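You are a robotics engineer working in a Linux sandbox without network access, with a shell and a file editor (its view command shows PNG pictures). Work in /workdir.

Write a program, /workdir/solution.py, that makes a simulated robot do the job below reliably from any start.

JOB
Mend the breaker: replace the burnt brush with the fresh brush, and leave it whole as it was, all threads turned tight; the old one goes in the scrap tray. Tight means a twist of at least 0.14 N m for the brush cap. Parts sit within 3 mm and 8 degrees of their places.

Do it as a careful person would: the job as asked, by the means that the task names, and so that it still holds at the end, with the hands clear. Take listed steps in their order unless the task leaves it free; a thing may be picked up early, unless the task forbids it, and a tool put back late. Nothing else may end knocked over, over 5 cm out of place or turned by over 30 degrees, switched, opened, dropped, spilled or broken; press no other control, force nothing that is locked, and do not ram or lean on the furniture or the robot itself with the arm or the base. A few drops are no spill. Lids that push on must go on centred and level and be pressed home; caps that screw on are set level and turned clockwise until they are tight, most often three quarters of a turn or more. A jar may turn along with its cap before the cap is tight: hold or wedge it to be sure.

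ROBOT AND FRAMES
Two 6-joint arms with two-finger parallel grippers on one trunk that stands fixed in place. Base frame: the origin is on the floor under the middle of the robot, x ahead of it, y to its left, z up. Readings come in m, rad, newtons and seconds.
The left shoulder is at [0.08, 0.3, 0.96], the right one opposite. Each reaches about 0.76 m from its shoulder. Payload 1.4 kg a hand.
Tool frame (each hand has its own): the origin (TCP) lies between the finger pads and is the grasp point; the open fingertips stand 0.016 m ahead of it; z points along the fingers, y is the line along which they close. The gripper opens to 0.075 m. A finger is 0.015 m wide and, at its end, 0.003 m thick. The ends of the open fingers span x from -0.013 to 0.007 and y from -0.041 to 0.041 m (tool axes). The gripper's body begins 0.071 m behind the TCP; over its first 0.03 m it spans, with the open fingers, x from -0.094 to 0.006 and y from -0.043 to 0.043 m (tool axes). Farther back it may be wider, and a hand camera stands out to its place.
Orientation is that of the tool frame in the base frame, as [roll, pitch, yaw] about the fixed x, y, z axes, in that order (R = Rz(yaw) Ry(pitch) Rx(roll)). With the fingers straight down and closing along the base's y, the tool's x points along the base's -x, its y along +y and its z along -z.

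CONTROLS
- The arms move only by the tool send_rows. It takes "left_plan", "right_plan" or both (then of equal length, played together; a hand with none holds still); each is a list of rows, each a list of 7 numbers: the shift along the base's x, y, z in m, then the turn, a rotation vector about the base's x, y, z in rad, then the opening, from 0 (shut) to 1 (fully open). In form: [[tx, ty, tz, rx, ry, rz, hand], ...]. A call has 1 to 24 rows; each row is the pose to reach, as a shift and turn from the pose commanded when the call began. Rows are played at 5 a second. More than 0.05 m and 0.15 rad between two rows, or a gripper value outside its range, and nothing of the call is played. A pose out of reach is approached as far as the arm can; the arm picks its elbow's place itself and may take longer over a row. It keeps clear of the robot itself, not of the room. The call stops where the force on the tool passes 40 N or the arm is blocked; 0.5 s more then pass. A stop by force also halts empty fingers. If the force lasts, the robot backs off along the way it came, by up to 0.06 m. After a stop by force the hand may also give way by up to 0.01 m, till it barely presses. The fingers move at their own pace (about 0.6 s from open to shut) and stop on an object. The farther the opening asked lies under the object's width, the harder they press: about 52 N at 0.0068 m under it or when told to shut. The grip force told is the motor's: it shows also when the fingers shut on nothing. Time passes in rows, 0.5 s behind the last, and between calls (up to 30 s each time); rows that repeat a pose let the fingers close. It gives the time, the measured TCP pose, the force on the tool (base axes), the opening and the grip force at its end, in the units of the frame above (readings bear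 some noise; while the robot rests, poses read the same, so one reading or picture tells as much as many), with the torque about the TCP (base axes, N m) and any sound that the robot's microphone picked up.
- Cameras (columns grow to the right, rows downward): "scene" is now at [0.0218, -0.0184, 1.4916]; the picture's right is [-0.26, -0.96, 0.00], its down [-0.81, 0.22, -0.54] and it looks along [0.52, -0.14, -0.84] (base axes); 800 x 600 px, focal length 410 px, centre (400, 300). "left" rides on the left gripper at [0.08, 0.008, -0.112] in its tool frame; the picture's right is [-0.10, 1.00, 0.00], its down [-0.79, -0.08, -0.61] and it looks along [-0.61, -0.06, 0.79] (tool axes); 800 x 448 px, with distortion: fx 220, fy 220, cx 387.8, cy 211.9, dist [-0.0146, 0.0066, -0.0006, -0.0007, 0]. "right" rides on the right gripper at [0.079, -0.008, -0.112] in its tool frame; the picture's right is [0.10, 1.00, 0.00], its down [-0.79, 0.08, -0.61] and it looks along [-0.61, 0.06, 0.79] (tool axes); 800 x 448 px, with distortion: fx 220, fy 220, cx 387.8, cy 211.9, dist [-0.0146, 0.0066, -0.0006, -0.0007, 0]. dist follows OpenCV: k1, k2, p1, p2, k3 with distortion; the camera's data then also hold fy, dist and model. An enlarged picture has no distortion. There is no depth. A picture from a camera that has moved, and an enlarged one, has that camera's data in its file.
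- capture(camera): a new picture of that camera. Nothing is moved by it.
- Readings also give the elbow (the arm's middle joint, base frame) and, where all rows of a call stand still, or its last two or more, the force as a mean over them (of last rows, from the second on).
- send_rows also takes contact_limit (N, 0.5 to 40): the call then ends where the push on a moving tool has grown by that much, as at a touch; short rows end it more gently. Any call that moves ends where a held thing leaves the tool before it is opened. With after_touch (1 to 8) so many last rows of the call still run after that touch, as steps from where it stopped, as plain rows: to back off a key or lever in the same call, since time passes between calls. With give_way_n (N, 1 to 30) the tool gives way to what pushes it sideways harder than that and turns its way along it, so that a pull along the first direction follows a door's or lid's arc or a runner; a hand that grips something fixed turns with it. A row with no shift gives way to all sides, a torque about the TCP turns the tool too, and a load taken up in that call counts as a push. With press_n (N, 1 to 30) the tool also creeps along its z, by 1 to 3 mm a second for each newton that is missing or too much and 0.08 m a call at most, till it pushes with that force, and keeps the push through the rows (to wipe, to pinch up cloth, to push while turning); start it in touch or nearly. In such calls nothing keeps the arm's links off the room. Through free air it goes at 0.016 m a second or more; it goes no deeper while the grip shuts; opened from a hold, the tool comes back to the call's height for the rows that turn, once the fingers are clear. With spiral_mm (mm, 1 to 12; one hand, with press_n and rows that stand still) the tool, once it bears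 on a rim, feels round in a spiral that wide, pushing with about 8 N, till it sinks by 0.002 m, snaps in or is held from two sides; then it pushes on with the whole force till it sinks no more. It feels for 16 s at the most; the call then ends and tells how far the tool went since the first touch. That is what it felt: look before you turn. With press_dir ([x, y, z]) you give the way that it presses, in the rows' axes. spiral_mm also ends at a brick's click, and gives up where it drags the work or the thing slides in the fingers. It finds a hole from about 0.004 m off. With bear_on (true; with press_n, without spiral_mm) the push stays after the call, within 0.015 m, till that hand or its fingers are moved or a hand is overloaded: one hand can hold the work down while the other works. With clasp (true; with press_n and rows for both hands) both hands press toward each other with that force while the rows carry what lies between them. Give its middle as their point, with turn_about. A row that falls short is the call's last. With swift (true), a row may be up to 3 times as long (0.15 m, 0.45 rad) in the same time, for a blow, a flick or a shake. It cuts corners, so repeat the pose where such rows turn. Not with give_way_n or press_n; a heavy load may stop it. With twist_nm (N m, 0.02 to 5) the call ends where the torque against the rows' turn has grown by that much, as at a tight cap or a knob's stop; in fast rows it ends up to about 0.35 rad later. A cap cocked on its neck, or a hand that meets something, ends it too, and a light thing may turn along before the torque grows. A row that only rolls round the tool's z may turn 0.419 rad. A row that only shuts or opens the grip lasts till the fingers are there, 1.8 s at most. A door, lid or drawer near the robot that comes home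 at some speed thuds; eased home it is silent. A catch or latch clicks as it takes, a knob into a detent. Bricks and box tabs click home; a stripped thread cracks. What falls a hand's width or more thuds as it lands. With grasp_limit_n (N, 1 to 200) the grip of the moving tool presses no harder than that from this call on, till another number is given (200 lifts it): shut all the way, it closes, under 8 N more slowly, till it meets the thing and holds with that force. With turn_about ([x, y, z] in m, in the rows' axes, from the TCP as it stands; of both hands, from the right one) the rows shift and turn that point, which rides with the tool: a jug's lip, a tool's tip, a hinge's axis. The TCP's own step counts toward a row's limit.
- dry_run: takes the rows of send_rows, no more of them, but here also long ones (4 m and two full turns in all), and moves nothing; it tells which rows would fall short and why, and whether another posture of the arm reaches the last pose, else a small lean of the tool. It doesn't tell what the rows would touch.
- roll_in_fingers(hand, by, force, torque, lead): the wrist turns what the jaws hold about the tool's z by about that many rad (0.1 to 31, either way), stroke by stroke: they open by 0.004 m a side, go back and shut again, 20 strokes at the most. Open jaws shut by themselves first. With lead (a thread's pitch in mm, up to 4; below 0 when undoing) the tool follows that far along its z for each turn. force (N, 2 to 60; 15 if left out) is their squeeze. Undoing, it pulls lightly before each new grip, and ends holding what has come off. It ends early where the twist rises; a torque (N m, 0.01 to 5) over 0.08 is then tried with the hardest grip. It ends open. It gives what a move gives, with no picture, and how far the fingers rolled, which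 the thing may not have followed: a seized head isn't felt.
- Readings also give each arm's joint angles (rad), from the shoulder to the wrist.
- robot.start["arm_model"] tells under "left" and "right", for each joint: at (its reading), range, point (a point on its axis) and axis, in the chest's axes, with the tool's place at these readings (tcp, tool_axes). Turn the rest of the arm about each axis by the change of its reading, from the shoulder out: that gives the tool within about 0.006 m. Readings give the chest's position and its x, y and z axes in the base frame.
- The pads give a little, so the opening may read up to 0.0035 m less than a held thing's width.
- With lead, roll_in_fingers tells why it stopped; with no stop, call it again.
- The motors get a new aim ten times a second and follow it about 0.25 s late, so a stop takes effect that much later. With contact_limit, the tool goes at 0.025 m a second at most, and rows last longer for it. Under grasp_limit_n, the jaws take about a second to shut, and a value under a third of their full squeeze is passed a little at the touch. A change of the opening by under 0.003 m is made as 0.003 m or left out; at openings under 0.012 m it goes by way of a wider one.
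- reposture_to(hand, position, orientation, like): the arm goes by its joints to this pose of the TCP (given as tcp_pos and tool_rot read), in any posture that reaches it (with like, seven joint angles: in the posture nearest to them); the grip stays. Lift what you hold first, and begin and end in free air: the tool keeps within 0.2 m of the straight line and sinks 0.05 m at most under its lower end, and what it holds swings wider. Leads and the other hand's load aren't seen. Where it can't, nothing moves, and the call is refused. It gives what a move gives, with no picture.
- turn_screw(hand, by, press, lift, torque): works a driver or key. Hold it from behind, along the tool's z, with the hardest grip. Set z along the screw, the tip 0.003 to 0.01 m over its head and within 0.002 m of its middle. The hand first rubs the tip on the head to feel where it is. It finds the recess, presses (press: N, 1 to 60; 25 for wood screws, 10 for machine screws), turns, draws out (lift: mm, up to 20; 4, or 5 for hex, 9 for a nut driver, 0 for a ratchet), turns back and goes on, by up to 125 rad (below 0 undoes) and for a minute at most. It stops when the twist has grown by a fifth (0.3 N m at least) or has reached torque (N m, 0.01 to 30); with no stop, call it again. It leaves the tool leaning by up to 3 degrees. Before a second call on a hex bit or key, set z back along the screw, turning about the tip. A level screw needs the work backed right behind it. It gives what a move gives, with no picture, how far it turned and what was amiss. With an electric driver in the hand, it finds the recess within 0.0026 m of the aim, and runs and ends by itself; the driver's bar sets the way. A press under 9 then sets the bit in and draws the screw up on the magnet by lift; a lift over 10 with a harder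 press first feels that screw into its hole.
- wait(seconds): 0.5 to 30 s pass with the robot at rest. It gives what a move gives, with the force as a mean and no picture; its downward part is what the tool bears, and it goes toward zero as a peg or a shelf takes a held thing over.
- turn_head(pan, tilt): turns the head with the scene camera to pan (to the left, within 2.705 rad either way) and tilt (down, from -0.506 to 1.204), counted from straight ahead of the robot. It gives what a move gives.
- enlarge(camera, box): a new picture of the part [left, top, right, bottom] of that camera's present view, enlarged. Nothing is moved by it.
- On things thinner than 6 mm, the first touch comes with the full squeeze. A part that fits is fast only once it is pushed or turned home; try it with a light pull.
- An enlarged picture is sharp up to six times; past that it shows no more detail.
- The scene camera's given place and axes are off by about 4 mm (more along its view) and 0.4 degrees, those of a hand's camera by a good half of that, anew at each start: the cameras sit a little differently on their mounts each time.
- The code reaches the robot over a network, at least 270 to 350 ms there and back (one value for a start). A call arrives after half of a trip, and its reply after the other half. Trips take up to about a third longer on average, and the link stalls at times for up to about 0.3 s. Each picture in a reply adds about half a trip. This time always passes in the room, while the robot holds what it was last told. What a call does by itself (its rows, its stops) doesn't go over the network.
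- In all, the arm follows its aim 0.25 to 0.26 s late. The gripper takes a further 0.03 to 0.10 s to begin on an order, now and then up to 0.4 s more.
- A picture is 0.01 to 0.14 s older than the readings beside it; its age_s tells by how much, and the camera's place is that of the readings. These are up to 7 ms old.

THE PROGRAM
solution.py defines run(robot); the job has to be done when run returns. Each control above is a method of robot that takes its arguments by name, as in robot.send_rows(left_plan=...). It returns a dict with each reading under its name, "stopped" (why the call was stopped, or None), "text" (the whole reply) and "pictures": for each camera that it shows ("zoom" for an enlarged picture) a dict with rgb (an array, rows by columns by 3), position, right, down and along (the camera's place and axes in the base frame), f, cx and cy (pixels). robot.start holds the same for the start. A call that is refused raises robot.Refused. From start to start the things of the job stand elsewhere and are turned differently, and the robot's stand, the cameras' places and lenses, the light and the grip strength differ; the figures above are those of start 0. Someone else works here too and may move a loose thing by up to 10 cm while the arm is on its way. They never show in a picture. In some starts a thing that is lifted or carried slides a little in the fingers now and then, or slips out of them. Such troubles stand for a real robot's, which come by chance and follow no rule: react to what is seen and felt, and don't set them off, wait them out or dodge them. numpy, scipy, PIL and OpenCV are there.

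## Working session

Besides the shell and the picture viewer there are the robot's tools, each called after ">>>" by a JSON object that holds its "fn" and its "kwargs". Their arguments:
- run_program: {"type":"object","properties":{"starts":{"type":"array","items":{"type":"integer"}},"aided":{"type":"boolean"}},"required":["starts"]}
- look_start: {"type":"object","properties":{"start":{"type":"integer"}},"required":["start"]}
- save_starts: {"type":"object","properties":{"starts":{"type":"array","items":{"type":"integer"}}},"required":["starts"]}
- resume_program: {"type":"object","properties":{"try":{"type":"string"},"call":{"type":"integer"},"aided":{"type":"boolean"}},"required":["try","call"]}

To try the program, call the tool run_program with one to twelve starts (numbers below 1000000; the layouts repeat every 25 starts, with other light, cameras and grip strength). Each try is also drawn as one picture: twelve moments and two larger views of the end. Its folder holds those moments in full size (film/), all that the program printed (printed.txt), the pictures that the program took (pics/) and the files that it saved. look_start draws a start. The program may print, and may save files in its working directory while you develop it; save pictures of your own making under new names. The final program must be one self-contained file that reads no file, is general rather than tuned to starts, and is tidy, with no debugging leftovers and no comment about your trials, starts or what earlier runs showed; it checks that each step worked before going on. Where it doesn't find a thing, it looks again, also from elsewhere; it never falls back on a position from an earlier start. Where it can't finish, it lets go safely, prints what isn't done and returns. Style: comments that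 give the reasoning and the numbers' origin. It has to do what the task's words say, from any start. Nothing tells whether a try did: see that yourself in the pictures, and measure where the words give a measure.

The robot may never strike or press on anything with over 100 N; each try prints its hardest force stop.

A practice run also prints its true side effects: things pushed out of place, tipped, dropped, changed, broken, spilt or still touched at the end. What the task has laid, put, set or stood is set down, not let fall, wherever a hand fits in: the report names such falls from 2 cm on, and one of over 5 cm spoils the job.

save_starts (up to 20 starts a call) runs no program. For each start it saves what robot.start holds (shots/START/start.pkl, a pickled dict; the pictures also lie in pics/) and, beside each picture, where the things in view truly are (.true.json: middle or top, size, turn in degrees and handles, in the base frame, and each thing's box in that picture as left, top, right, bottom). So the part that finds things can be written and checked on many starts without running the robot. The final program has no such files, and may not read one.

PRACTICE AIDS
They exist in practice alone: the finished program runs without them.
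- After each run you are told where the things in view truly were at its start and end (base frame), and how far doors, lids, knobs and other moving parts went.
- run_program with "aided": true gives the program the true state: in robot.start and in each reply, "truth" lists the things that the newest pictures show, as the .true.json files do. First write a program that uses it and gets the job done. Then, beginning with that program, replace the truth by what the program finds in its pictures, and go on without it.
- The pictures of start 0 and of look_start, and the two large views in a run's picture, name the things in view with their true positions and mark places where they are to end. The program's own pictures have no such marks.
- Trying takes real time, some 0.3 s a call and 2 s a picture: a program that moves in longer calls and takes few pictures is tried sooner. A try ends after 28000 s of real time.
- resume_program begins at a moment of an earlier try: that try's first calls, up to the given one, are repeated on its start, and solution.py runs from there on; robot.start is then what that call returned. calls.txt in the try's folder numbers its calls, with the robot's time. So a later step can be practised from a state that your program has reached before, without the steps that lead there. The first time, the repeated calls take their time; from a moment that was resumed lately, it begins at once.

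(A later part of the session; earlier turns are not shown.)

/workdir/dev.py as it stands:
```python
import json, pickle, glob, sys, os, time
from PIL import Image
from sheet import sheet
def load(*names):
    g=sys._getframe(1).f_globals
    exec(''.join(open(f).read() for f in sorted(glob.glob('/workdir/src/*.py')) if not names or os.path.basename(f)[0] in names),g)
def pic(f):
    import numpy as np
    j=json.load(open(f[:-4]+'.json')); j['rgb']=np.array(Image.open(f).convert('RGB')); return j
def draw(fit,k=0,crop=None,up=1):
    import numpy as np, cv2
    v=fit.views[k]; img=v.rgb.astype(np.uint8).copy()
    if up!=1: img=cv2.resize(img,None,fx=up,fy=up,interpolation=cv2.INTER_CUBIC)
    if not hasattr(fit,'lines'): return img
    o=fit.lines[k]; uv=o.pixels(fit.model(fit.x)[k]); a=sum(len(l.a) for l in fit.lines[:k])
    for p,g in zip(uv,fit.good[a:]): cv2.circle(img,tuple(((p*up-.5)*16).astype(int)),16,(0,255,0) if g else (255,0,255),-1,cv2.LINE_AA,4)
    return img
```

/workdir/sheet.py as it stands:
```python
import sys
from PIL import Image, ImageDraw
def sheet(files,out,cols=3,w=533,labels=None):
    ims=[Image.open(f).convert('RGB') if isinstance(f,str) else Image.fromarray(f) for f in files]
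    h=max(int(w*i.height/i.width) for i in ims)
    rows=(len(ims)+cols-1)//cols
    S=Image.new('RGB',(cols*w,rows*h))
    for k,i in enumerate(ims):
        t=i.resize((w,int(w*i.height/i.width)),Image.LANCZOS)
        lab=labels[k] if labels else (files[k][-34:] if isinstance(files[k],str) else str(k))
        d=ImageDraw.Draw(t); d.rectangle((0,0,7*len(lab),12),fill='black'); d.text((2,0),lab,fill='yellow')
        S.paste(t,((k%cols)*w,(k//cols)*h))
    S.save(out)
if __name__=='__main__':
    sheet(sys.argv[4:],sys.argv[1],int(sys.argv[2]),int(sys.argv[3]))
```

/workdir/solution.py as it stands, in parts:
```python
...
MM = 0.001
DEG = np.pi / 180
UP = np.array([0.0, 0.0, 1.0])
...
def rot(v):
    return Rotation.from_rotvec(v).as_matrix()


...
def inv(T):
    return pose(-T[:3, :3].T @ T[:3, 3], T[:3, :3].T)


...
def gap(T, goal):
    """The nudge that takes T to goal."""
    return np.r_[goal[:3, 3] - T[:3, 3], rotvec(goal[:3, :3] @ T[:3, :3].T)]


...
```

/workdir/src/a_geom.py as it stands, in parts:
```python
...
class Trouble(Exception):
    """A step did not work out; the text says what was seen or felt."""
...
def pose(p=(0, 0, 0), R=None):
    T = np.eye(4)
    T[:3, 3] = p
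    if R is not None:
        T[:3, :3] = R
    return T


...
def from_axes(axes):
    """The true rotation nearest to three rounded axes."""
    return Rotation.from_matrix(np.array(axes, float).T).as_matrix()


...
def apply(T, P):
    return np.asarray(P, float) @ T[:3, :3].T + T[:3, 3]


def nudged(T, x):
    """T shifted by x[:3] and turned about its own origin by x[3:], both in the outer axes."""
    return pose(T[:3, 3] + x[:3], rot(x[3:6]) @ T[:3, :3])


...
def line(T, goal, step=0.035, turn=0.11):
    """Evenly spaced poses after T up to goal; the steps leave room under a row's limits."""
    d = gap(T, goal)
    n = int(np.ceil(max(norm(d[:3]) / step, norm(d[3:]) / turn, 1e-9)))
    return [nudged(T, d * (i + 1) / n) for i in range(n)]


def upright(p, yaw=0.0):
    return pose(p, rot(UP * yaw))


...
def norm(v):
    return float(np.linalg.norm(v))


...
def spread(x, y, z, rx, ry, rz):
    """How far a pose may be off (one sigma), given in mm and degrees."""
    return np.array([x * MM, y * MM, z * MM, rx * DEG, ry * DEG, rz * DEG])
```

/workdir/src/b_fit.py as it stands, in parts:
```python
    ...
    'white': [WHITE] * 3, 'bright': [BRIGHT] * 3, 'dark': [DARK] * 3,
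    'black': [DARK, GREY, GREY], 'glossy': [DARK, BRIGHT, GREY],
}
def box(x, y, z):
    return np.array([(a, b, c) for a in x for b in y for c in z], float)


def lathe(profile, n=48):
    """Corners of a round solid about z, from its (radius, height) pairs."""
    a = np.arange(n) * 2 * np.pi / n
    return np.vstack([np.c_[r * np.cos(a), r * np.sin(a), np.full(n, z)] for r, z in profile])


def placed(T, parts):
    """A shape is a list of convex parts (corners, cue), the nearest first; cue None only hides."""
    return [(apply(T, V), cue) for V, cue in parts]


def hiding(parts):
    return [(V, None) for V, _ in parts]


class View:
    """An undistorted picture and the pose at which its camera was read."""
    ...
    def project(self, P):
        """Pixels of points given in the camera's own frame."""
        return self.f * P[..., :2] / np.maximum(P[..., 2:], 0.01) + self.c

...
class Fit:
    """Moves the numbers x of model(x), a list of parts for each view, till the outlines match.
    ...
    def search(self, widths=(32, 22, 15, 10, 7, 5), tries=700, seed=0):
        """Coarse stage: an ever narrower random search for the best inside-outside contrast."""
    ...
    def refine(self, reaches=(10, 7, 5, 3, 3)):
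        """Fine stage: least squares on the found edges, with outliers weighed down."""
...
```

View /workdir/v/a.png

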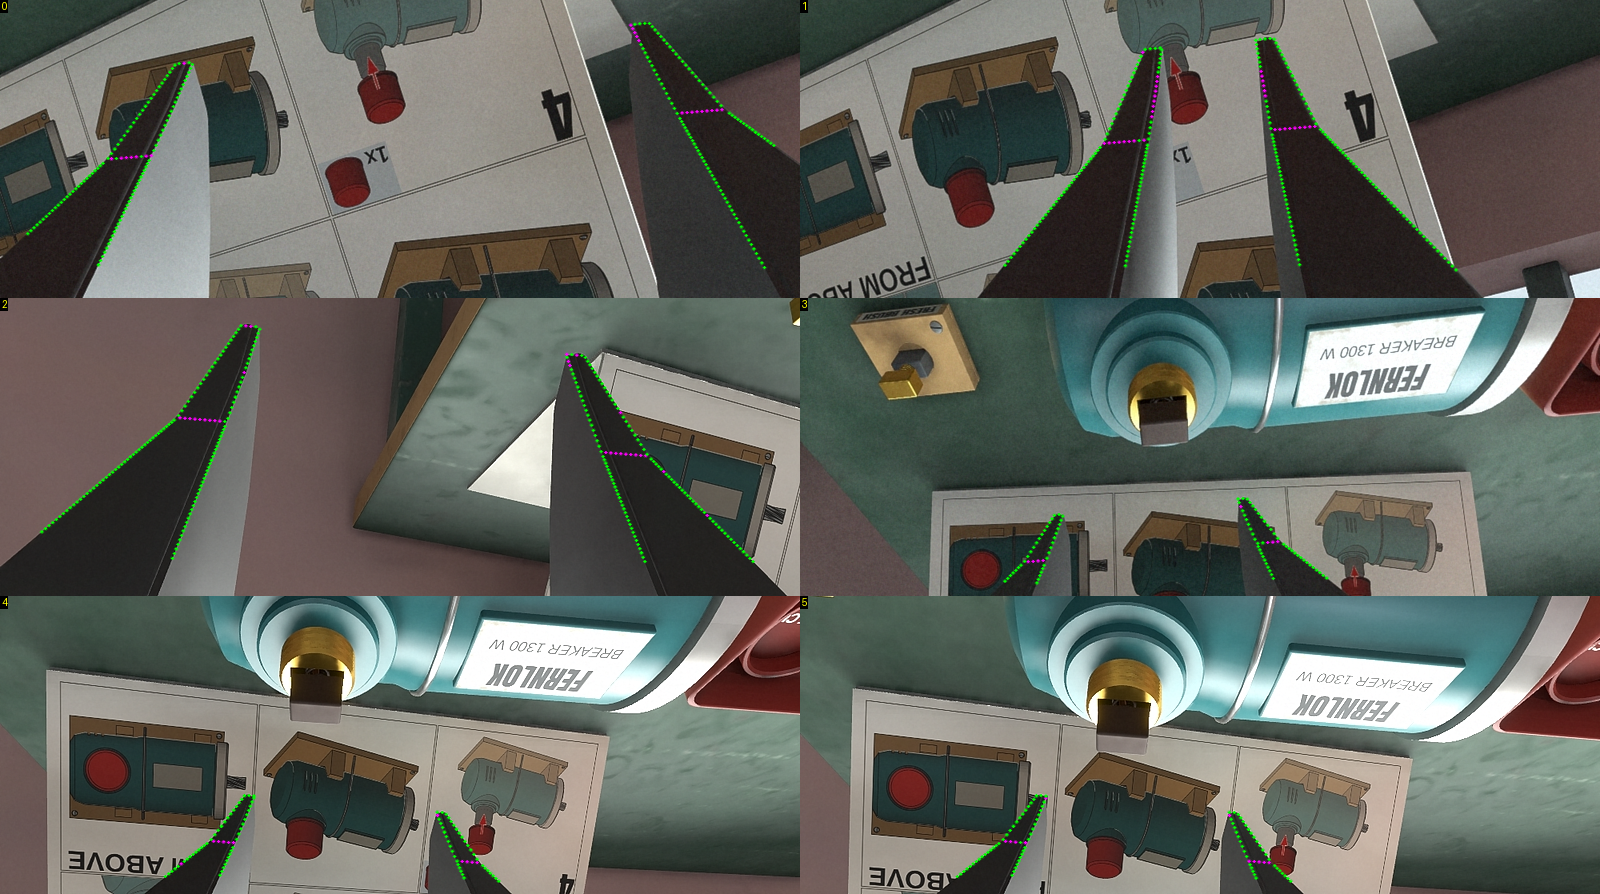

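```bash
cd /workdir && cat > src/c_shapes.py <<'E'
# ---------------------------------------------------------------- the things' shapes

# All sizes are in metres and were measured by fitting these outlines to close-up pictures.
# The motor's frame lies on the table under the brush holder, x along the motor away from its
# shaft. Every loose part has its frame in the middle of its foot.
TABLE = 0.74


def lying(profile):
    """A round solid about the motor's axis, from its (radius, x) pairs."""
    return lathe(profile) @ np.array([[0, 0, -1.0], [0, 1, 0], [1, 0, 0]]) + [0, 0, 0.058]


def brick(length, width, low, high):
    return box([-length / 2, length / 2], [-width / 2, width / 2], [low, high])


MOTOR = [
    (lathe([(0.013, 0.1115), (0.013, 0.121)]), 'brass'),                        # holder
    (lathe([(0.0206, 0.111)]), 'bright'),                                       # spigot
    (lathe([(0.0275, 0.106)]), 'bright'),                                       # boss
    (box([-0.1152, -0.0548], [-0.0152, 0.0152], [0.1049]), 'white'),            # label
    (lying([(0.046, -0.137), (0.046, -0.128)]), None),                          # seams
    (lying([(0.046, -0.044), (0.046, -0.03)]), None),
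    (lying([(0.046, -0.13), (0.046, -0.04)]), 'teal'),                          # housing
    (lying([(0.044, -0.034), (0.044, 0.0256), (0.04, 0.038), (0.03, 0.044)]), 'teal'),
    (lying([(0.049, -0.1446), (0.049, -0.1369)]), 'white'),                     # flange
    (box([-0.1393, 0.0437], [-0.062, 0.062], [0, 0.0096]), 'wood'),             # cradle
]
BLOCK = [(brick(0.052, 0.0442, 0, 0.0134), 'wood')]
TRAY = [(brick(0.11, 0.09, 0, 0.028), 'grey')]
COVER = [(lathe([(0.0258, 0), (0.0251, 0.0372), (0.0225, 0.04)]), 'red')]
CAP = [(lathe([(0.0155, 0.03)]), 'glossy'), (lathe([(0.017, 0), (0.017, 0.027)]), 'black')]


def brush(head_cue):
    return [(brick(0.0164, 0.0096, 0.0317, 0.0437), head_cue),
            (brick(0.014, 0.008, 0.023, 0.0317), None),                         # spring
            (brick(0.017, 0.01, 0, 0.022), 'black')]


# Heights over the table at which the parts' feet sit, and the holder's mouth.
COVER_SEAT, CAP_SEAT, BRUSH_SEAT, MOUTH = 0.106, 0.111, 0.092, 0.121
BLOCK_SEAT, TRAY_FLOOR = 0.003, 0.004


def fingers(width, faces):
    """Both fingers and the palm in the tool frame; their dark front faces can be fitted."""
    def both(corners, cue):
        return [((corners + [0, width / 2, 0]) * [1, side, 1], cue) for side in (1, -1)]

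    tip = box([0.0065], [0, 0.0031], [0.016])
    knee = box([0.0069], [0.0009, 0.0076], [-0.0116])
    root = box([0.0077], [0.0036, 0.027], [-0.06])
    parts = both(box([0.0069], [0.0025, 0.006], [-0.0116, -0.012]), None)
    if faces:
        parts += both(np.r_[tip, knee], 'dark') + both(np.r_[knee, root], 'dark')
    tip, knee, root = [np.r_[V, V * [0, 1, 1] + [x, -y, 0]]
                       for V, x, y in ((tip, -0.006, 0), (knee, -0.033, 0.001), (root, -0.073, 0.003))]
    return parts + both(np.r_[tip, knee], None) + both(np.r_[knee, root], None) + [
        (box([-0.094, 0.006], [-0.06, 0.06], [-0.11, -0.06]), None)]


class Thing:
    """A shape and where it is believed to be. grip is the height of the pads' middle on it."""

    def __init__(self, name, shape, T, width=0.0, grip=0.0):
        self.name, self.shape, self.T, self.width, self.grip = name, shape, T, width, grip

    @property
    def foot(self):
        return self.T[:3, 3]

    def point(self, height):
        return apply(self.T, UP * height)


E
sed -i "s/    'black': \[DARK, GREY, GREY\], 'glossy': \[DARK, BRIGHT, GREY\],/    'grey': [GREY] * 3, 'black': [DARK, GREY, GREY], 'glossy': [DARK, BRIGHT, GREY],/" src/b_fit.py
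cat > src/d_arm.py <<'E'
# ---------------------------------------------------------------- the arms

JAWS = 0.075
# Friction lets each joint trail its aim by this much, and it takes about PRESLIDE of travel to
# build that lag up; both were measured by reversing small moves in free air.
LAG = np.array([0.27, 0.58, 0.56, 0.45, 0.42, 0.40]) * DEG
PRESLIDE = 0.2 * DEG
GEAR_PLAY = 0.15 * DEG


class Chain:
    """An arm's joints as the robot itself reckons them."""

    def __init__(self, start, side):
        model = start['arm_model'][side]
        real = [i for i, (low, high) in enumerate(model['range']) if high > low]
        chest = pose(start['chest position'], from_axes(start['chest axes']))
        self.home = np.array(model['at'])[real]
        self.low, self.high = np.array(model['range'])[real].T
        self.points = apply(chest, model['point'])[real]
        axes = np.array(model['axis'])[real] @ chest[:3, :3].T
        self.axes = axes / np.linalg.norm(axes, axis=1, keepdims=True)
        self.tool = chest @ pose(model['tcp'], from_axes(model['tool_axes']))

    def forward(self, q):
        """The tool's pose, its Jacobian and a point on each joint."""
        T, axes, points = np.eye(4), np.zeros((6, 3)), np.zeros((6, 3))
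        for i, (axis, point) in enumerate(zip(self.axes, self.points)):
            axes[i], points[i] = T[:3, :3] @ axis, apply(T, point)
            R = rot(axis * (q[i] - self.home[i]))
            T = T @ pose(point - R @ point, R)
        T = T @ self.tool
        return T, np.c_[np.cross(axes, T[:3, 3] - points), axes].T, points

    def solve(self, goal, q):
        """Joint angles for goal, sought from q, and by how much they miss it."""
        weight = np.array([1, 1, 1, 0.2, 0.2, 0.2])
        for _ in range(30):
            T, J, _ = self.forward(q)
            miss, J = gap(T, goal) * weight, J * weight[:, None]
            if norm(miss) < 1e-5:
                break
            dq = np.linalg.solve(J.T @ J + 2e-5 * np.eye(6), J.T @ miss)
            q = np.clip(q + dq * min(1, 0.4 / max(abs(dq).max(), 1e-9)), self.low, self.high)
        return q, norm(miss)


class Errors:
    """A Kalman filter on why the tool and its camera are not where they are read.

    Its state has six numbers each for: the joints' zeros, their sag under the arm's weight,
    their gear play, the arm's base, a rest that fades as the arm moves, and the camera's mount.
    """
    REST = spread(0.8, 0.8, 0.8, 0.17, 0.17, 0.12)

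    def __init__(self, chain):
        self.chain, self.play = chain, np.zeros(6)
        self.x = np.zeros(36)
        self.x[12] = -0.7 * GEAR_PLAY       # no weight holds the base joint to one side of its play
        self.P = np.diag(np.r_[np.array([1, 1.5, 1.5, 4, 2, 3]) * DEG, [1 * DEG] * 6, [0.06 * DEG] * 6,
                               spread(25, 15, 10, 0.7, 0.7, 1), self.REST,
                               spread(2.3, 2.3, 2.3, 0.25, 0.25, 0.25)] ** 2)
        # However large the joints' errors, the fingertips lie within a centimetre or so.
        F = self.effect(chain.home)[:3]
        gain = np.linalg.solve(F @ self.P @ F.T + np.eye(3) * 0.011 ** 2, F @ self.P).T
        self.P -= gain @ F @ self.P

    def effect(self, q):
        """The matrix from the state to the nudges of the tool (first six) and of the mount."""
        T, J, points = self.chain.forward(q)
        # Rough link masses in kg: only the way the load changes with posture matters.
        links = [(1, 1.2, (points[1] + points[2]) / 2), (2, 1.0, (points[2] + points[3]) / 2),
                 (3, 0.4, points[4]), (5, 0.8, (points[5] + T[:3, 3]) / 2)]
        load = sum((np.arange(6) <= last) * mass * (np.cross(c - points, -UP) * J[3:].T).sum(1)
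                   for last, mass, c in links)
        base = np.eye(6)
        base[:3, 3:] = np.cross(np.eye(3), T[:3, 3] - points[0]).T
        return block_diag(np.c_[J, J * load, J * self.play, base, np.eye(6)], np.eye(6))

    def moved(self, dq):
        self.play = np.clip(self.play + dq / GEAR_PLAY, -1, 1)
        keep = np.exp(-norm(dq) / 0.5 - min(norm(dq), 0.02))
        self.x[24:30] *= keep
        self.P[24:30] *= keep
        self.P[:, 24:30] *= keep
        self.P[24:30, 24:30] += np.diag(self.REST ** 2) * (1 - keep ** 2)

    def belief(self, q):
        """The twelve nudges and their covariance, with a little room for the outlines' own faults."""
        F = self.effect(q)
        room = np.tile(spread(0.2, 0.2, 0.2, 0.06, 0.06, 0.06), 2)
        return F @ self.x, F @ self.P @ F.T + np.diag(room ** 2)

    def learn(self, q, mean, cov):
        """Takes over what a picture has made of belief(q)."""
        before, doubt = self.belief(q)
        gain = np.linalg.solve(doubt, self.effect(q) @ self.P).T
        self.x += gain @ (mean - before)
        self.P -= gain @ (doubt - cov) @ gain.T
        self.P = (self.P + self.P.T) / 2


class Arm:
    """Moves a hand by its true pose, and keeps track of the thing in it."""

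    def __init__(self, robot, side):
        self.robot, self.side = robot, side
        self.chain = Chain(robot.start, side)
        self.errors = Errors(self.chain)
        self.q, self.lag = self.chain.home, np.zeros(6)
        self.held, self.hold = None, np.eye(4)
        self.take(robot.start)
        self.opening, self.rest = self.width, self.read
        picture = robot.start['pictures'][side]
        self.camera = View(picture)
        self.mount = inv(self.read) @ self.camera.read

    def take(self, reply):
        def get(name):
            return np.array(reply[f'{self.side}_{name}'], float)

        self.force, self.torque = get('wrist_force'), get('wrist_torque')
        self.width, self.text = float(get('gripper_width')), reply['text']
        self.stands_at(pose(get('tcp_pos'), Rotation.from_euler('xyz', get('tool_rot')).as_matrix()))

    def stands_at(self, read):
        q = self.chain.solve(read, self.q)[0]
        self.errors.moved(q - self.q)
        self.read, self.q, self.lag = read, q, self.lag + self.q - q
        self.update()

    def update(self):
        self.T = nudged(self.read, self.errors.effect(self.q)[:6] @ self.errors.x)
        if self.held:
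            self.held.T = self.T @ self.hold

    def joints_for(self, goal, q):
        """Joint readings that put the true tool at goal, and by how much they miss it."""
        for _ in range(2):
            q, miss = self.chain.solve(nudged(goal, -self.errors.effect(q)[:6] @ self.errors.x), q)
        return q, miss

    def reaches(self, goal):
        """Whether goal can be reached with some room at every joint and a bent elbow."""
        q, miss = self.joints_for(goal, self.chain.home)
        room = np.minimum(q - self.chain.low, self.chain.high - q)
        J = self.chain.forward(q)[1] * [[1], [1], [1], [0.2], [0.2], [0.2]]
        return miss < 1e-4 and room.min() > 3 * DEG and np.linalg.svd(J)[1][-1] > 0.03

    def send(self, rows, **options):
        rows = [[float(v) for v in row] + [float(np.clip(self.opening / JAWS, 0, 1))] for row in rows]
        reply = self.robot.send_rows(**{f'{self.side}_plan': rows}, **options)
        self.take(reply)
        return reply['stopped']

    def follow(self, goals, free=True, **options):
        """Plays true tool poses, one a row, leading each joint by its lag. Returns why it stopped."""
        for k in range(0, len(goals), 24):
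            q, lead, rows = self.q, np.clip(self.lag, -LAG, LAG), []
            aim = self.chain.forward(self.q + self.lag)[0]
            for goal in goals[k:k + 24]:
                last, q = q, self.joints_for(goal, q)[0]
                lead += (LAG * np.sign(q - last) - lead) * (1 - np.exp(-abs(q - last) / PRESLIDE))
                rows.append(gap(aim, self.chain.forward(q + lead)[0]))
            self.lag = q + lead - self.q
            stopped = self.send(rows, **options)
            if stopped or 'press_n' in options:
                self.lag = lead / 2         # the robot has put its aim back near the tool
                return stopped
            if free:
                self.lag = (self.lag + lead) / 2    # what is left over is made up by the next move
        return None

    def move(self, goal, step=0.035):
        """A straight move through free air."""
        for _ in range(3):
            stopped = self.follow(line(self.T, goal, step))
            if not stopped:
                return
            if 'held thing' not in stopped or self.held:
                break
        raise Trouble(f'the {self.side} arm {stopped}')

    def settle(self, goal, within=1.0 * MM):
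        """Creeps up on goal; each step lands about a millimetre off, so it may take several."""
        self.move(goal)
        for _ in range(7):
            d = gap(self.T, goal)
            if norm(d[:3]) < within and norm(d[3:]) < 0.6 * DEG * within / MM:
                break
            self.move(goal)

    def jaws(self, opening, force=None):
        """Opens or shuts the fingers where they stand."""
        self.opening = opening
        options = {} if force is None else {'grasp_limit_n': force}
        for _ in range(4):
            before = self.width
            if self.send([np.zeros(6)], **options):
                self.lag = np.zeros(6)
            if abs(self.width - opening) < 1.5 * MM or abs(self.width - before) < 0.5 * MM:
                break

    def picture(self, at=None, times=2.0):
        """The hand camera's view, enlarged round the point at."""
        if at is None:
            picture = self.robot.capture(camera=self.side)['pictures'][self.side]
        else:
            half = self.camera.size / (2 * times)
            middle = self.camera.project(apply(inv(self.T @ self.mount), at))
            middle = np.clip(middle, half, self.camera.size - half)
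            corners = [int(v) for v in np.r_[middle - half, middle + half]]
            picture = self.robot.enlarge(camera=self.side, box=corners)['pictures']['zoom']
        view = View(picture)
        self.stands_at(view.read @ inv(self.mount))
        return view


E
cat > src/e_look.py <<'E'
# ---------------------------------------------------------------- looking with a hand's camera

class Sight:
    """One picture, fitted with the tool's pose, the camera's mount and the loose things' poses.

    loose maps things to their spread; a held thing's is in tool axes, about the pads.
    Things that are neither loose nor fixed only hide what lies behind them.
    """

    def __init__(self, arm, view, things, fixed, loose):
        self.arm, self.view, self.fixed, self.loose = arm, view, fixed, loose
        self.mean, cov = arm.errors.belief(arm.q)
        self.root = np.linalg.cholesky(cov)
        eye = (arm.T @ arm.mount)[:3, 3]
        others = sorted((t for t in things if t is not arm.held), key=lambda t: t.depth(eye))
        self.order = [t for t in [arm.held] if t] + [None] + others
        self.hand = fingers(arm.width, faces=not arm.held and arm.width > 0.025)
        self.owner = np.concatenate([[k] * len(t.shape if t else self.hand)
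                                     for k, t in enumerate(self.order)])
        self.fit = Fit([view], self.model, np.ones(12 + 6 * len(loose)))

    def poses(self, u):
        """The tool's and the camera's pose, and the loose things'."""
        e = self.mean + self.root @ u[:12]
        tool = nudged(self.arm.read, e[:6])
        moved = {self.arm.held: tool @ self.arm.hold}
        for (thing, sigma), x in zip(self.loose.items(), u[12:].reshape(-1, 6)):
            if thing is self.arm.held:
                moved[thing] = tool @ nudged(pose(UP * PADS), sigma * x) @ pose(-UP * PADS) @ self.arm.hold
            else:
                moved[thing] = nudged(thing.T, sigma * x)
        return tool, tool @ nudged(self.arm.mount, e[6:]), moved

    def model(self, u):
        tool, camera, moved = self.poses(u)
        back, parts = inv(camera), []
        for thing in self.order:
            if thing is None:
                parts += placed(back @ tool, self.hand)
            else:
                shown = thing in self.fixed or thing in self.loose
                parts += placed(back @ moved.get(thing, thing.T), thing.shape if shown else hiding(thing.shape))
        return [parts]

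    def tally(self, thing):
        """How many points of a thing's outline are in view, and the share that found an edge."""
        if not self.fit.count:
            return 0, 0.0
        good = self.fit.good[self.owner[self.fit.lines[0].part] == self.order.index(thing)]
        return len(good), float(good.mean()) if len(good) else 0.0

    def accept(self):
        arm, u = self.arm, self.fit.x
        tool, _, moved = self.poses(u)
        arm.errors.learn(arm.q, self.mean + self.root @ u[:12],
                         self.root @ self.fit.cov[:12, :12] @ self.root.T)
        for thing in self.loose:
            thing.T = moved[thing]
        if arm.held:
            arm.hold = inv(tool) @ moved[arm.held]
        arm.update()


E
python3 - <<'E'
s=open('src/c_shapes.py').read()
s=s.replace('''    def point(self, height):
        return apply(self.T, UP * height)
''','''    def point(self, height):
        return apply(self.T, UP * height)

    def depth(self, eye):
        """Orders things from front to back: seen from above, the taller one hides the other."""
        return -max(apply(self.T, V)[:, 2].max() for V, _ in self.shape)
''')
s=s.replace('''def fingers(width, faces):''','''PADS = 0.009        # the fingers pinch this far ahead of the TCP, 7 mm behind their tips


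def fingers(width, faces):''')
open('src/c_shapes.py','w').write(s)
E
cat > t_est.py <<'E'
from dev import *; load('a','b','c','d','e')
np.set_printoptions(precision=2,suppress=True,linewidth=200)
st=pickle.load(open('shots/0/start.pkl','rb'))
class R: start=st
S=upright([.393,.055,.74],-81*DEG)
motor=Thing('motor',MOTOR,S); block=Thing('block',BLOCK,S@pose([.14,.02,0])); new=Thing('new',brush('brass'),block.T@pose(UP*.003)); old=Thing('old',brush('glossy'),S@pose(UP*.092))
things=[motor,block,new,old]
arms={k:Arm(R,k) for k in('left','right')}; ims=[]
for i in range(76):
    k,tag,r,a,b=pickle.load(open(f'v/cal/{i:02d}.pkl','rb')); arm=arms[k]; arm.take(r); T0=arm.T; sd=np.sqrt(np.diag(arm.errors.belief(arm.q)[1]))
    t=time.time()
    for p in ([a,b] if i in(0,38) else [b]):
        v=View(p); arm.stands_at(v.read@inv(arm.mount)); s=Sight(arm,v,things,[motor,block],{})
        if p is a: s.fit.search((16,11,8,5,4))
        elif sd[:3].max()>.002: s.fit.search((15,10,7,5))
        s.fit.refine(); s.accept()
    d=gap(T0,arm.T)
    print(i,k,'innov',1000*d[:3],d[3:]/DEG,'sd',1000*sd[:3],'mount',1000*arm.errors.x[30:33],arm.errors.x[33:]/DEG,[np.round(s.tally(t),2).tolist() for t in(motor,block,None)],round(time.time()-t,2))
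    if i in(0,27,44,66): ims.append(draw(s.fit))
for a in arms.values(): print((a.errors.x[:18]/DEG).reshape(3,6),a.errors.x[18:21]*1000)
sheet(ims,'v/a.png',2,800)
E
python3 t_est.py
```

```text
0 left innov [-0.12 -8.36  2.68] [-1.56 -5.47  3.28] sd [10.62 10.37  8.85] mount [-0.55 -1.6  -1.34] [-0.11 -0.09  0.19] [[325.0, 0.84], [16.0, 0.88], [201.0, 0.75]] 0.44
1 left innov [ 0.52  0.06 -1.5 ] [-0.07 -0.2  -0.01] sd [1.65 1.24 1.69] mount [-0.54 -1.77 -1.55] [-0.12 -0.08  0.1 ] [[263.0, 0.91], [3.0, 0.0], [233.0, 0.65]] 0.08
2 left innov [-1.55 -0.22 -0.08] [ 0.05 -0.22  0.14] sd [1.56 1.46 1.9 ] mount [-0.44 -1.65 -1.59] [-0.1  -0.12  0.16] [[519.0, 0.85], [60.0, 0.95], [81.0, 0.96]] 0.08
3 left innov [-1.59  0.36 -0.2 ] [ 0.15  0.06 -0.  ] sd [1.54 1.26 1.41] mount [-0.5  -1.63 -1.64] [-0.09 -0.08  0.18] [[311.0, 0.82], [19.0, 0.58], [81.0, 0.51]] 0.06
4 left innov [-0.24  0.75  0.79] [ 0.14 -0.08 -0.01] sd [1.04 1.08 1.14] mount [-0.56 -1.57 -1.66] [-0.07 -0.03  0.19] [[258.0, 0.87], [5.0, 0.6], [144.0, 0.54]] 0.06
5 left innov [ 1.4  -0.14  0.61] [ 0.16 -0.16  0.22] sd [1.1  1.1  1.17] mount [-0.58 -1.57 -1.68] [-0.06 -0.02  0.2 ] [[328.0, 0.83], [29.0, 0.93], [81.0, 0.49]] 0.07
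6 left innov [ 0.25 -1.77 -0.63] [0.01 0.12 0.05] sd [0.93 0.98 0.99] mount [-0.55 -1.47 -1.76] [-0.05 -0.03  0.24] [[385.0, 0.85], [25.0, 0.6], [139.0, 0.95]] 0.08
7 left innov [ 1.12 -1.47  1.2 ] [-0.22  0.14  0.15] sd [1.01 0.98 1.17] mount [-0.51 -1.4  -1.84] [-0.04 -0.04  0.26] [[325.0, 0.85], [36.0, 0.97], [169.0, 0.89]] 0.08
8 left innov [ 0.88 -0.34  0.25] [-0.08  0.13 -0.01] sd [0.92 1.   1.02] mount [-0.5  -1.41 -1.9 ] [-0.04 -0.04  0.25] [[317.0, 0.87], [35.0, 0.97], [188.0, 0.82]] 0.08
9 left innov [ 0.57 -0.07  0.82] [-0.05  0.01  0.11] sd [0.89 0.96 0.98] mount [-0.49 -1.39 -1.95] [-0.03 -0.04  0.25] [[320.0, 0.85], [45.0, 1.0], [127.0, 0.98]] 0.07
10 left innov [-0.36  0.09  0.64] [-0.02 -0.2  -0.02] sd [1.04 0.97 1.07] mount [-0.49 -1.38 -1.98] [-0.03 -0.04  0.26] [[367.0, 0.96], [58.0, 0.98], [83.0, 0.94]] 0.07
11 left innov [-0.17 -0.11  0.22] [-0.08  0.3   0.07] sd [0.95 0.97 0.95] mount [-0.45 -1.39 -2.01] [-0.03 -0.05  0.25] [[263.0, 0.87], [2.0, 1.0], [231.0, 0.61]] 0.08
12 left innov [ 0.51 -0.74  0.13] [-0.06 -0.06  0.13] sd [1.08 1.   1.09] mount [-0.43 -1.38 -2.04] [-0.02 -0.06  0.24] [[339.0, 0.85], [50.0, 1.0], [165.0, 0.93]] 0.08
13 left innov [-0.61  1.26  0.32] [ 0.12 -0.09  0.04] sd [0.89 0.89 0.98] mount [-0.43 -1.36 -2.06] [-0.02 -0.06  0.25] [[416.0, 0.96], [69.0, 1.0], [83.0, 0.93]] 0.08
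14 left innov [-0.07  0.93  0.21] [ 0.05 -0.03 -0.02] sd [0.83 0.83 0.8 ] mount [-0.42 -1.34 -2.09] [-0.01 -0.06  0.25] [[386.0, 0.91], [62.0, 0.98], [159.0, 0.92]] 0.08
15 left innov [0.09 0.04 0.15] [-0.02 -0.02 -0.04] sd [0.74 0.77 0.73] mount [-0.4  -1.32 -2.13] [-0.01 -0.07  0.26] [[271.0, 0.9], [45.0, 0.98], [233.0, 0.67]] 0.08
16 left innov [ 0.13  0.99 -0.09] [-0.02  0.01  0.1 ] sd [0.92 0.9  0.93] mount [-0.47 -1.39 -2.13] [-0.01 -0.05  0.24] [[266.0, 0.9], [5.0, 1.0], [187.0, 0.57]] 0.07
17 left innov [ 0.47 -0.22  0.64] [-0.07 -0.11 -0.05] sd [0.96 0.91 0.96] mount [-0.46 -1.38 -2.15] [-0.   -0.06  0.24] [[361.0, 0.85], [45.0, 0.87], [206.0, 0.75]] 0.08
18 left innov [ 0.07 -0.2   0.28] [-0.08  0.08  0.05] sd [0.88 0.89 0.89] mount [-0.46 -1.38 -2.17] [-0.01 -0.05  0.24] [[417.0, 0.88], [51.0, 1.0], [84.0, 0.92]] 0.08
19 left innov [0.01 0.22 0.4 ] [ 0.06 -0.15  0.07] sd [0.86 0.87 0.87] mount [-0.45 -1.38 -2.18] [-0.   -0.05  0.24] [[401.0, 0.85], [51.0, 0.96], [83.0, 0.93]] 0.08
20 left innov [ 0.48 -0.32  0.04] [0.03 0.15 0.07] sd [0.88 0.91 0.88] mount [-0.46 -1.37 -2.19] [-0.   -0.05  0.24] [[343.0, 0.86], [33.0, 0.97], [163.0, 0.6]] 0.08
21 left innov [-0.23  0.25 -0.05] [-0.   -0.16  0.14] sd [0.91 0.9  0.93] mount [-0.46 -1.36 -2.2 ] [ 0.   -0.05  0.24] [[456.0, 0.85], [66.0, 0.98], [84.0, 0.94]] 0.08
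22 left innov [-0.11  0.56 -0.33] [-0.05  0.07  0.04] sd [0.92 0.89 0.9 ] mount [-0.46 -1.39 -2.23] [-0.   -0.04  0.22] [[289.0, 0.88], [8.0, 0.62], [185.0, 0.77]] 0.07
23 left innov [-0.15  0.13  0.28] [ 0.02  0.11 -0.04] sd [0.87 0.89 0.89] mount [-0.46 -1.39 -2.25] [-0.   -0.04  0.23] [[324.0, 0.84], [38.0, 0.95], [84.0, 0.95]] 0.07
24 left innov [ 3.28 -2.34  5.  ] [-0.56 -0.88  0.13] sd [0.95 0.92 0.91] mount [-0.46 -1.39 -2.25] [-0.   -0.04  0.23] [[410.0, 0.93], [56.0, 0.96], [84.0, 0.94]] 0.08
25 left innov [ 0.25 -0.43  0.  ] [-0.06  0.05  0.06] sd [0.91 0.88 0.9 ] mount [-0.45 -1.39 -2.29] [ 0.   -0.04  0.22] [[302.0, 0.86], [14.0, 0.93], [175.0, 0.86]] 0.07
26 left innov [-1.59 -1.58  0.72] [-0.06 -0.18 -0.21] sd [0.86 0.87 0.87] mount [-0.44 -1.39 -2.3 ] [ 0.   -0.04  0.22] [[494.0, 0.91], [61.0, 0.93], [84.0, 0.94]] 0.08
27 left innov [0.76 1.42 0.29] [-0.02 -0.04  0.1 ] sd [0.48 0.48 0.49] mount [-0.44 -1.38 -2.31] [ 0.   -0.04  0.22] [[486.0, 0.9], [61.0, 0.97], [85.0, 0.95]] 0.08
28 left innov [ 0.66  0.25 -0.17] [ 0.06 -0.04  0.04] sd [0.53 0.52 0.6 ] mount [-0.44 -1.38 -2.32] [ 0.   -0.04  0.22] [[511.0, 0.88], [61.0, 0.95], [85.0, 0.96]] 0.09
29 left innov [ 0.19 -0.06  0.09] [-0.01 -0.03  0.03] sd [0.42 0.41 0.44] mount [-0.44 -1.38 -2.33] [ 0.   -0.03  0.23] [[506.0, 0.9], [60.0, 0.95], [90.0, 0.96]] 0.09
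30 left innov [0.01 0.52 0.08] [-0.03 -0.01  0.04] sd [0.47 0.48 0.47] mount [-0.44 -1.37 -2.34] [ 0.01 -0.03  0.23] [[507.0, 0.9], [59.0, 0.95], [97.0, 0.97]] 0.09
31 left innov [0.08 0.27 0.09] [-0.01 -0.04  0.04] sd [0.43 0.42 0.44] mount [-0.45 -1.37 -2.36] [ 0.01 -0.03  0.23] [[503.0, 0.9], [60.0, 0.97], [97.0, 0.97]] 0.09
32 left innov [-0.07  0.33  0.38] [-0.02 -0.02 -0.08] sd [0.48 0.47 0.48] mount [-0.44 -1.37 -2.37] [ 0.01 -0.03  0.23] [[502.0, 0.91], [60.0, 0.95], [87.0, 0.98]] 0.09
33 left innov [0.08 0.09 0.19] [-0.02 -0.05 -0.01] sd [0.42 0.41 0.48] mount [-0.45 -1.37 -2.38] [ 0.01 -0.03  0.23] [[498.0, 0.9], [59.0, 0.98], [88.0, 0.97]] 0.09
34 left innov [ 0.05 -0.02  0.19] [0.04 0.03 0.  ] sd [0.49 0.48 0.5 ] mount [-0.44 -1.37 -2.39] [ 0.01 -0.02  0.23] [[485.0, 0.91], [57.0, 1.0], [83.0, 0.96]] 0.09
35 left innov [-0.07 -0.18  0.1 ] [-0.04 -0.   -0.05] sd [0.41 0.39 0.42] mount [-0.44 -1.36 -2.4 ] [ 0.01 -0.02  0.23] [[479.0, 0.89], [57.0, 0.96], [83.0, 0.93]] 0.09
36 left innov [ 0.27 -0.26 -0.08] [ 0.02  0.   -0.02] sd [0.48 0.45 0.5 ] mount [-0.44 -1.36 -2.41] [ 0.01 -0.02  0.23] [[481.0, 0.9], [58.0, 0.97], [84.0, 0.94]] 0.09
37 left innov [-0.1  -0.05 -0.06] [-0.04 -0.04 -0.03] sd [0.4  0.37 0.45] mount [-0.44 -1.36 -2.42] [ 0.01 -0.02  0.23] [[486.0, 0.9], [59.0, 0.97], [83.0, 0.96]] 0.09
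38 right innov [-3.24  8.15  7.42] [ 0.86 -4.09 -1.25] sd [11.78 13.05  9.74] mount [-4.18 -0.52  5.08] [-0.01 -0.08  0.42] [[209.0, 0.9], [17.0, 0.94], [262.0, 0.59]] 0.44
39 right innov [-0.98  1.08 -1.12] [0.22 0.14 0.39] sd [1.51 1.66 1.85] mount [-4.18 -0.27  5.  ] [ 0.05 -0.07  0.52] [[278.0, 0.87], [31.0, 1.0], [179.0, 0.68]] 0.08
40 right innov [ 0.28  1.58 -4.65] [ 0.23  0.06 -0.01] sd [1.45 1.43 2.45] mount [-4.13 -0.56  4.91] [ 0.   -0.05  0.46] [[441.0, 0.88], [63.0, 1.0], [149.0, 0.78]] 0.33
41 right innov [ 1.37  2.28 -0.58] [-0.14  0.39  0.01] sd [1.41 1.43 1.89] mount [-4.08 -0.87  4.81] [-0.03 -0.03  0.35] [[318.0, 0.92], [31.0, 0.9], [187.0, 0.53]] 0.08
42 right innov [1.35 0.81 0.82] [ 0.12 -0.12 -0.12] sd [1.43 1.22 1.36] mount [-4.04 -1.01  4.78] [-0.05 -0.03  0.32] [[108.0, 0.9], [46.0, 0.98], [223.0, 0.65]] 0.07
43 right innov [0.19 1.04 0.54] [ 0.08 -0.03  0.06] sd [1.1  1.02 1.13] mount [-4.06 -1.07  5.04] [-0.08 -0.04  0.34] [[278.0, 0.87], [43.0, 0.98], [264.0, 0.5]] 0.08
44 right innov [0.64 0.58 1.34] [-0.01  0.14  0.17] sd [1.1  1.04 1.16] mount [-4.09 -0.84  5.16] [-0.07 -0.05  0.44] [[141.0, 0.9], [10.0, 1.0], [264.0, 0.69]] 0.07
45 right innov [-0.45  1.83  0.09] [ 0.19  0.09 -0.07] sd [1.01 1.09 1.22] mount [-4.08 -0.91  5.14] [-0.08 -0.04  0.42] [[389.0, 0.86], [45.0, 0.98], [110.0, 0.85]] 0.08
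46 right innov [ 0.36 -0.1   0.07] [0.02 0.08 0.08] sd [1.01 1.01 1.02] mount [-4.1  -0.84  5.12] [-0.07 -0.04  0.43] [[167.0, 0.9], [43.0, 1.0], [252.0, 0.58]] 0.07
47 right innov [-0.31  0.26 -0.4 ] [ 0.14  0.04 -0.07] sd [0.92 0.85 0.92] mount [-4.07 -0.92  5.1 ] [-0.08 -0.04  0.41] [[228.0, 0.91], [48.0, 1.0], [227.0, 0.59]] 0.08
48 right innov [1.36 0.89 0.  ] [ 0.07 -0.03  0.09] sd [1.02 0.96 0.98] mount [-4.05 -0.9   5.07] [-0.08 -0.04  0.41] [[88.0, 0.94], [41.0, 0.95], [226.0, 0.64]] 0.06
49 right innov [ 1.9  -0.33 -0.05] [-0.1   0.01 -0.21] sd [1.02 0.92 1.02] mount [-4.08 -0.87  5.08] [-0.07 -0.04  0.42] [[100.0, 0.86], [34.0, 0.97], [262.0, 0.59]] 0.06
50 right innov [-0.55  0.39 -1.  ] [0.18 0.09 0.1 ] sd [1.02 0.95 1.  ] mount [-4.04 -0.84  5.07] [-0.06 -0.05  0.43] [[381.0, 0.91], [0.0, 0.0], [110.0, 0.7]] 0.07
51 right innov [0.25 0.21 0.81] [ 0.13 -0.   -0.09] sd [1.03 0.92 0.99] mount [-4.03 -0.88  5.13] [-0.07 -0.05  0.43] [[171.0, 0.91], [38.0, 0.92], [227.0, 0.67]] 0.07
52 right innov [0.22 0.73 0.33] [-0.02  0.06 -0.03] sd [0.9  0.88 0.92] mount [-4.04 -0.93  5.18] [-0.09 -0.04  0.42] [[266.0, 0.84], [41.0, 1.0], [206.0, 0.67]] 0.08
53 right innov [-0.03 -0.56 -0.35] [ 0.06 -0.13 -0.05] sd [1.   0.97 0.96] mount [-4.04 -0.88  5.17] [-0.08 -0.05  0.43] [[278.0, 0.92], [57.0, 1.0], [233.0, 0.54]] 0.08
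54 right innov [ 0.93  0.81 -0.18] [ 0.04 -0.05 -0.06] sd [0.96 0.91 0.96] mount [-4.03 -0.88  5.13] [-0.08 -0.05  0.44] [[96.0, 0.98], [42.0, 0.95], [246.0, 0.59]] 0.07
55 right innov [-1.24  0.29 -0.3 ] [ 0.1  -0.07 -0.02] sd [0.96 1.   0.93] mount [-4.01 -0.9   5.13] [-0.08 -0.06  0.43] [[403.0, 0.93], [66.0, 0.98], [82.0, 0.74]] 0.08
56 right innov [-0.7   0.08  0.25] [ 0.15  0.08 -0.05] sd [0.98 0.9  0.99] mount [-4.03 -0.89  5.16] [-0.08 -0.04  0.44] [[288.0, 0.88], [42.0, 0.98], [145.0, 0.77]] 0.08
57 right innov [ 1.04  0.96 -0.3 ] [ 0.06  0.05 -0.04] sd [0.87 0.87 0.87] mount [-4.04 -0.86  5.15] [-0.07 -0.04  0.44] [[238.0, 0.92], [55.0, 0.98], [263.0, 0.58]] 0.08
58 right innov [0.54 0.9  0.38] [0.17 0.06 0.21] sd [0.84 0.84 0.81] mount [-4.05 -0.85  5.13] [-0.06 -0.04  0.45] [[256.0, 0.89], [16.0, 1.0], [262.0, 0.58]] 0.08
59 right innov [ 0.38 -0.04 -0.59] [-0.13  0.15 -0.11] sd [0.93 0.89 0.9 ] mount [-4.06 -0.82  5.15] [-0.06 -0.04  0.45] [[120.0, 0.94], [22.0, 0.86], [243.0, 0.59]] 0.06
60 right innov [1.46 1.49 0.11] [ 0.13 -0.02 -0.03] sd [0.89 0.94 0.89] mount [-4.06 -0.81  5.14] [-0.06 -0.04  0.46] [[227.0, 0.89], [19.0, 1.0], [259.0, 0.54]] 0.08
61 right innov [0.68 0.36 0.03] [-0.    0.01 -0.13] sd [0.73 0.73 0.7 ] mount [-4.05 -0.79  5.12] [-0.05 -0.04  0.46] [[248.0, 0.92], [26.0, 1.0], [260.0, 0.54]] 0.08
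62 right innov [-0.17  0.11 -0.18] [ 0.15 -0.1  -0.05] sd [0.88 0.9  0.88] mount [-4.04 -0.81  5.12] [-0.06 -0.04  0.46] [[449.0, 0.91], [48.0, 0.98], [81.0, 0.78]] 0.07
63 right innov [ 0.34 -0.11  0.01] [-0.    0.06 -0.07] sd [0.87 0.87 0.88] mount [-4.05 -0.77  5.12] [-0.05 -0.04  0.47] [[254.0, 0.88], [29.0, 1.0], [262.0, 0.59]] 0.07
64 right innov [-2.62  2.23  0.01] [ 0.14 -0.    0.13] sd [0.88 0.88 0.89] mount [-4.03 -0.77  5.12] [-0.05 -0.04  0.47] [[385.0, 0.92], [38.0, 1.0], [81.0, 0.72]] 0.07
65 right innov [ 0.78 -1.34  0.13] [-0.02  0.02 -0.16] sd [0.53 0.51 0.46] mount [-4.04 -0.8   5.11] [-0.05 -0.04  0.46] [[383.0, 0.92], [36.0, 1.0], [83.0, 0.75]] 0.07
66 right innov [ 0.49 -0.14 -0.09] [-0.02 -0.03 -0.06] sd [0.52 0.52 0.65] mount [-4.04 -0.8   5.11] [-0.05 -0.04  0.46] [[384.0, 0.85], [52.0, 1.0], [79.0, 0.77]] 0.08
67 right innov [-0.4  -0.71 -0.83] [-0.09  0.14 -0.03] sd [0.43 0.42 0.45] mount [-4.03 -0.81  5.1 ] [-0.05 -0.03  0.46] [[428.0, 0.79], [53.0, 1.0], [83.0, 0.75]] 0.08
68 right innov [-0.24 -0.08 -0.08] [ 0.08  0.01 -0.07] sd [0.52 0.52 0.57] mount [-4.03 -0.81  5.1 ] [-0.05 -0.03  0.46] [[347.0, 0.9], [43.0, 1.0], [80.0, 0.75]] 0.07
69 right innov [-0.13  0.14  0.2 ] [ 0.07 -0.04 -0.06] sd [0.46 0.45 0.47] mount [-4.03 -0.81  5.1 ] [-0.05 -0.03  0.46] [[356.0, 0.9], [55.0, 1.0], [81.0, 0.72]] 0.07
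70 right innov [-0.59  0.16 -0.19] [-0.03  0.02  0.01] sd [0.53 0.52 0.54] mount [-4.02 -0.81  5.1 ] [-0.05 -0.03  0.46] [[435.0, 0.8], [53.0, 1.0], [81.0, 0.72]] 0.07
71 right innov [-0.12 -0.06 -0.14] [ 0.03  0.01 -0.06] sd [0.44 0.43 0.44] mount [-4.02 -0.81  5.09] [-0.05 -0.03  0.46] [[429.0, 0.78], [53.0, 1.0], [81.0, 0.75]] 0.07
72 right innov [-0.01  0.19  1.27] [ 0.19 -0.17  0.01] sd [0.47 0.47 0.54] mount [-4.01 -0.81  5.09] [-0.04 -0.03  0.45] [[425.0, 0.82], [54.0, 1.0], [80.0, 0.76]] 0.07
73 right innov [-0.16  0.1   0.44] [ 0.07 -0.    0.  ] sd [0.43 0.42 0.44] mount [-4.01 -0.82  5.09] [-0.04 -0.03  0.45] [[402.0, 0.85], [55.0, 1.0], [81.0, 0.73]] 0.08
74 right innov [-0.57 -0.39 -0.81] [-0.08  0.12 -0.05] sd [0.49 0.48 0.51] mount [-4.01 -0.82  5.08] [-0.04 -0.03  0.45] [[428.0, 0.79], [52.0, 1.0], [82.0, 0.74]] 0.07
75 right innov [-0.18 -0.04  0.36] [ 0.01  0.02 -0.06] sd [0.39 0.38 0.39] mount [-4.   -0.83  5.08] [-0.04 -0.03  0.45] [[431.0, 0.8], [52.0, 1.0], [82.0, 0.77]] 0.07
[[ 0.08  0.26 -1.18 -4.89  0.68  3.41]
 [ 0.    0.2   0.72  0.99  0.27  0.02]
 [-0.16 -0.01 -0.04 -0.04 -0.07 -0.01]] [-23.51   1.63   0.28]
[[ 0.16 -0.24 -0.19 -4.52  1.23  1.31]
 [ 0.    0.52  1.28  0.77  0.32 -0.02]
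 [-0.13 -0.04 -0.03 -0.01 -0.09 -0.03]] [-17.82  -1.36   7.64]
```

```bash
cd /workdir && cat > fitfing3.py <<'E'
from dev import *; load('a','b','c')
np.set_printoptions(precision=2,suppress=True,linewidth=200)
fing=pickle.load(open('v/fing.pkl','rb')); st=pickle.load(open('shots/0/start.pkl','rb'))
MT={k:inv(pose(st[k+'_tcp_pos'],Rotation.from_euler('xyz',st[k+'_tool_rot']).as_matrix()))@View(st['pictures'][k]).read for k in('left','right')}
D=[(f[0],f[1],f[3]) for f in fing]
for i in (0,2,7,27,40,50,64,66,45):
    k,tag,r,a,b=pickle.load(open(f'v/cal/{i:02d}.pkl','rb')); D.append((k,r[k+'_gripper_width'],b))
P0=dict(t0=.0031,t1=.0076,z1=-.0116,t2=.027,xb=.0065); names=list(P0); n=len(names)
def faces(P,w):
    xm=.0065+(P['xb']-.0065)*(.016-P['z1'])/.076
    a=[(.0065,0,.016),(.0065,P['t0'],.016)]
    b=[(xm,0,P['z1']),(xm,P['t1'],P['z1'])]
    c=[(P['xb'],0,-.06),(P['xb'],P['t2'],-.06)]
    h=[(.0065,0,.0145),(.0065,0,-.06),(.0065,.001,-.06)]; h2=[(xm,0,P['z1']),(xm,P['t1']-.001,P['z1']),(xm,0,P['z1']-.001)]
    return [((np.array(V)+[0,w/2,0])*[1,s,1],c) for V,c in ((h,None),(h2,None),(a+b,'black'),(b+c,'black')) for s in(1,-1)]
views=[View(f[2]) for f in D]; X=[]
for f,v in zip(D,views):
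    ft=Fit([v],lambda x:[placed(inv(pose(x)@MT[f[0]]),faces(P0,f[1]))],[.0025]*3).search((20,14,10,7,5,4)).refine((6,4,3,3))
    print(f[0],f[1],round(v.f),1000*ft.x,1000*ft.spread_left,round(ft.share,2),ft.count); X.append(ft)
def model(x):
    P={k:P0[k]+d for k,d in zip(names,x)}; M=dict(left=x[n:n+3],right=x[n+3:n+6])
    return [placed(inv(pose(M[f[0]])@MT[f[0]]),faces(P,f[1])) for f in D]
x0=np.zeros(n+6); x0[n:]=np.array([-.6,-1.7,-3.2,-3.9,-1.6,2.3])*MM
ft=Fit(views,model,[.001,.002,.004,.004,.002]+[.002]*6,x0).refine((8,6,5,4,3,3))
print({k:round(float(P0[k]+d),4) for k,d in zip(names,ft.x)},1000*ft.x[n:],ft.share,1000*ft.spread_left)
sheet([draw(X[k])[150:] for k in (1,3,6,9,14,15)],'v/a.png',2,800)
E
python3 fitfing3.py
```

```text
left 0.075 876 [ 0.2  -1.58 -6.2 ] [0.17 0.04 0.56] 0.89 89
left 0.05 876 [ 0.46 -1.63 -6.38] [0.23 0.04 0.62] 0.82 107
left 0.0321 876 [ 0.44 -1.64 -6.14] [0.31 0.04 0.72] 0.84 115
left 0.0161 876 [ 0.14 -1.67 -5.41] [0.45 0.05 0.9 ] 0.8 105
left 0.0 876 [-1.16 -1.66 -0.59] [1.17 0.11 1.95] 0.56 69
right 0.075 877 [-3.52 -1.63  0.37] [0.13 0.04 0.44] 0.89 84
right 0.05 877 [-3.11 -1.67 -0.67] [0.18 0.04 0.52] 0.87 120
right 0.0331 877 [-2.81 -1.67 -0.9 ] [0.26 0.04 0.63] 0.91 127
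right 0.0169 877 [-2.68 -1.7  -1.15] [0.38 0.06 0.8 ] 0.91 122
right 0.0 877 [-0.94 -1.9  -0.62] [1.21 0.15 2.  ] 0.6 73
left 0.06 437 [-1.76 -1.68 -1.16] [0.14 0.1  0.18] 0.68 84
left 0.06 437 [-0.45 -1.82 -3.8 ] [0.45 0.13 1.34] 1.0 44
left 0.06 437 [-0.24 -1.63 -5.25] [0.22 0.08 0.55] 0.77 86
left 0.06 436 [-0.45 -1.81 -3.82] [0.47 0.13 1.36] 0.98 44
right 0.0597 437 [-2.92 -1.76 -1.25] [0.37 0.08 1.09] 0.95 73
right 0.0597 437 [-2.93 -1.65 -0.87] [0.37 0.1  1.12] 0.97 58
right 0.0597 436 [-3.02 -1.66 -0.61] [0.37 0.1  1.17] 0.89 42
right 0.0597 436 [-2.94 -1.69 -0.78] [0.39 0.11 1.2 ] 0.94 44
right 0.0597 437 [-2.77 -1.71 -1.42] [0.41 0.1  1.23] 0.96 53
{'t0': 0.0029, 't1': 0.0076, 'z1': -0.0104, 't2': 0.0285, 'xb': 0.006} [-0.71 -1.66 -2.46 -4.09 -1.58  3.09] 0.8300438596491229 [0.06 0.07 0.21 0.13 0.16 0.08 0.02 0.15 0.1  0.02 0.2 ]
```

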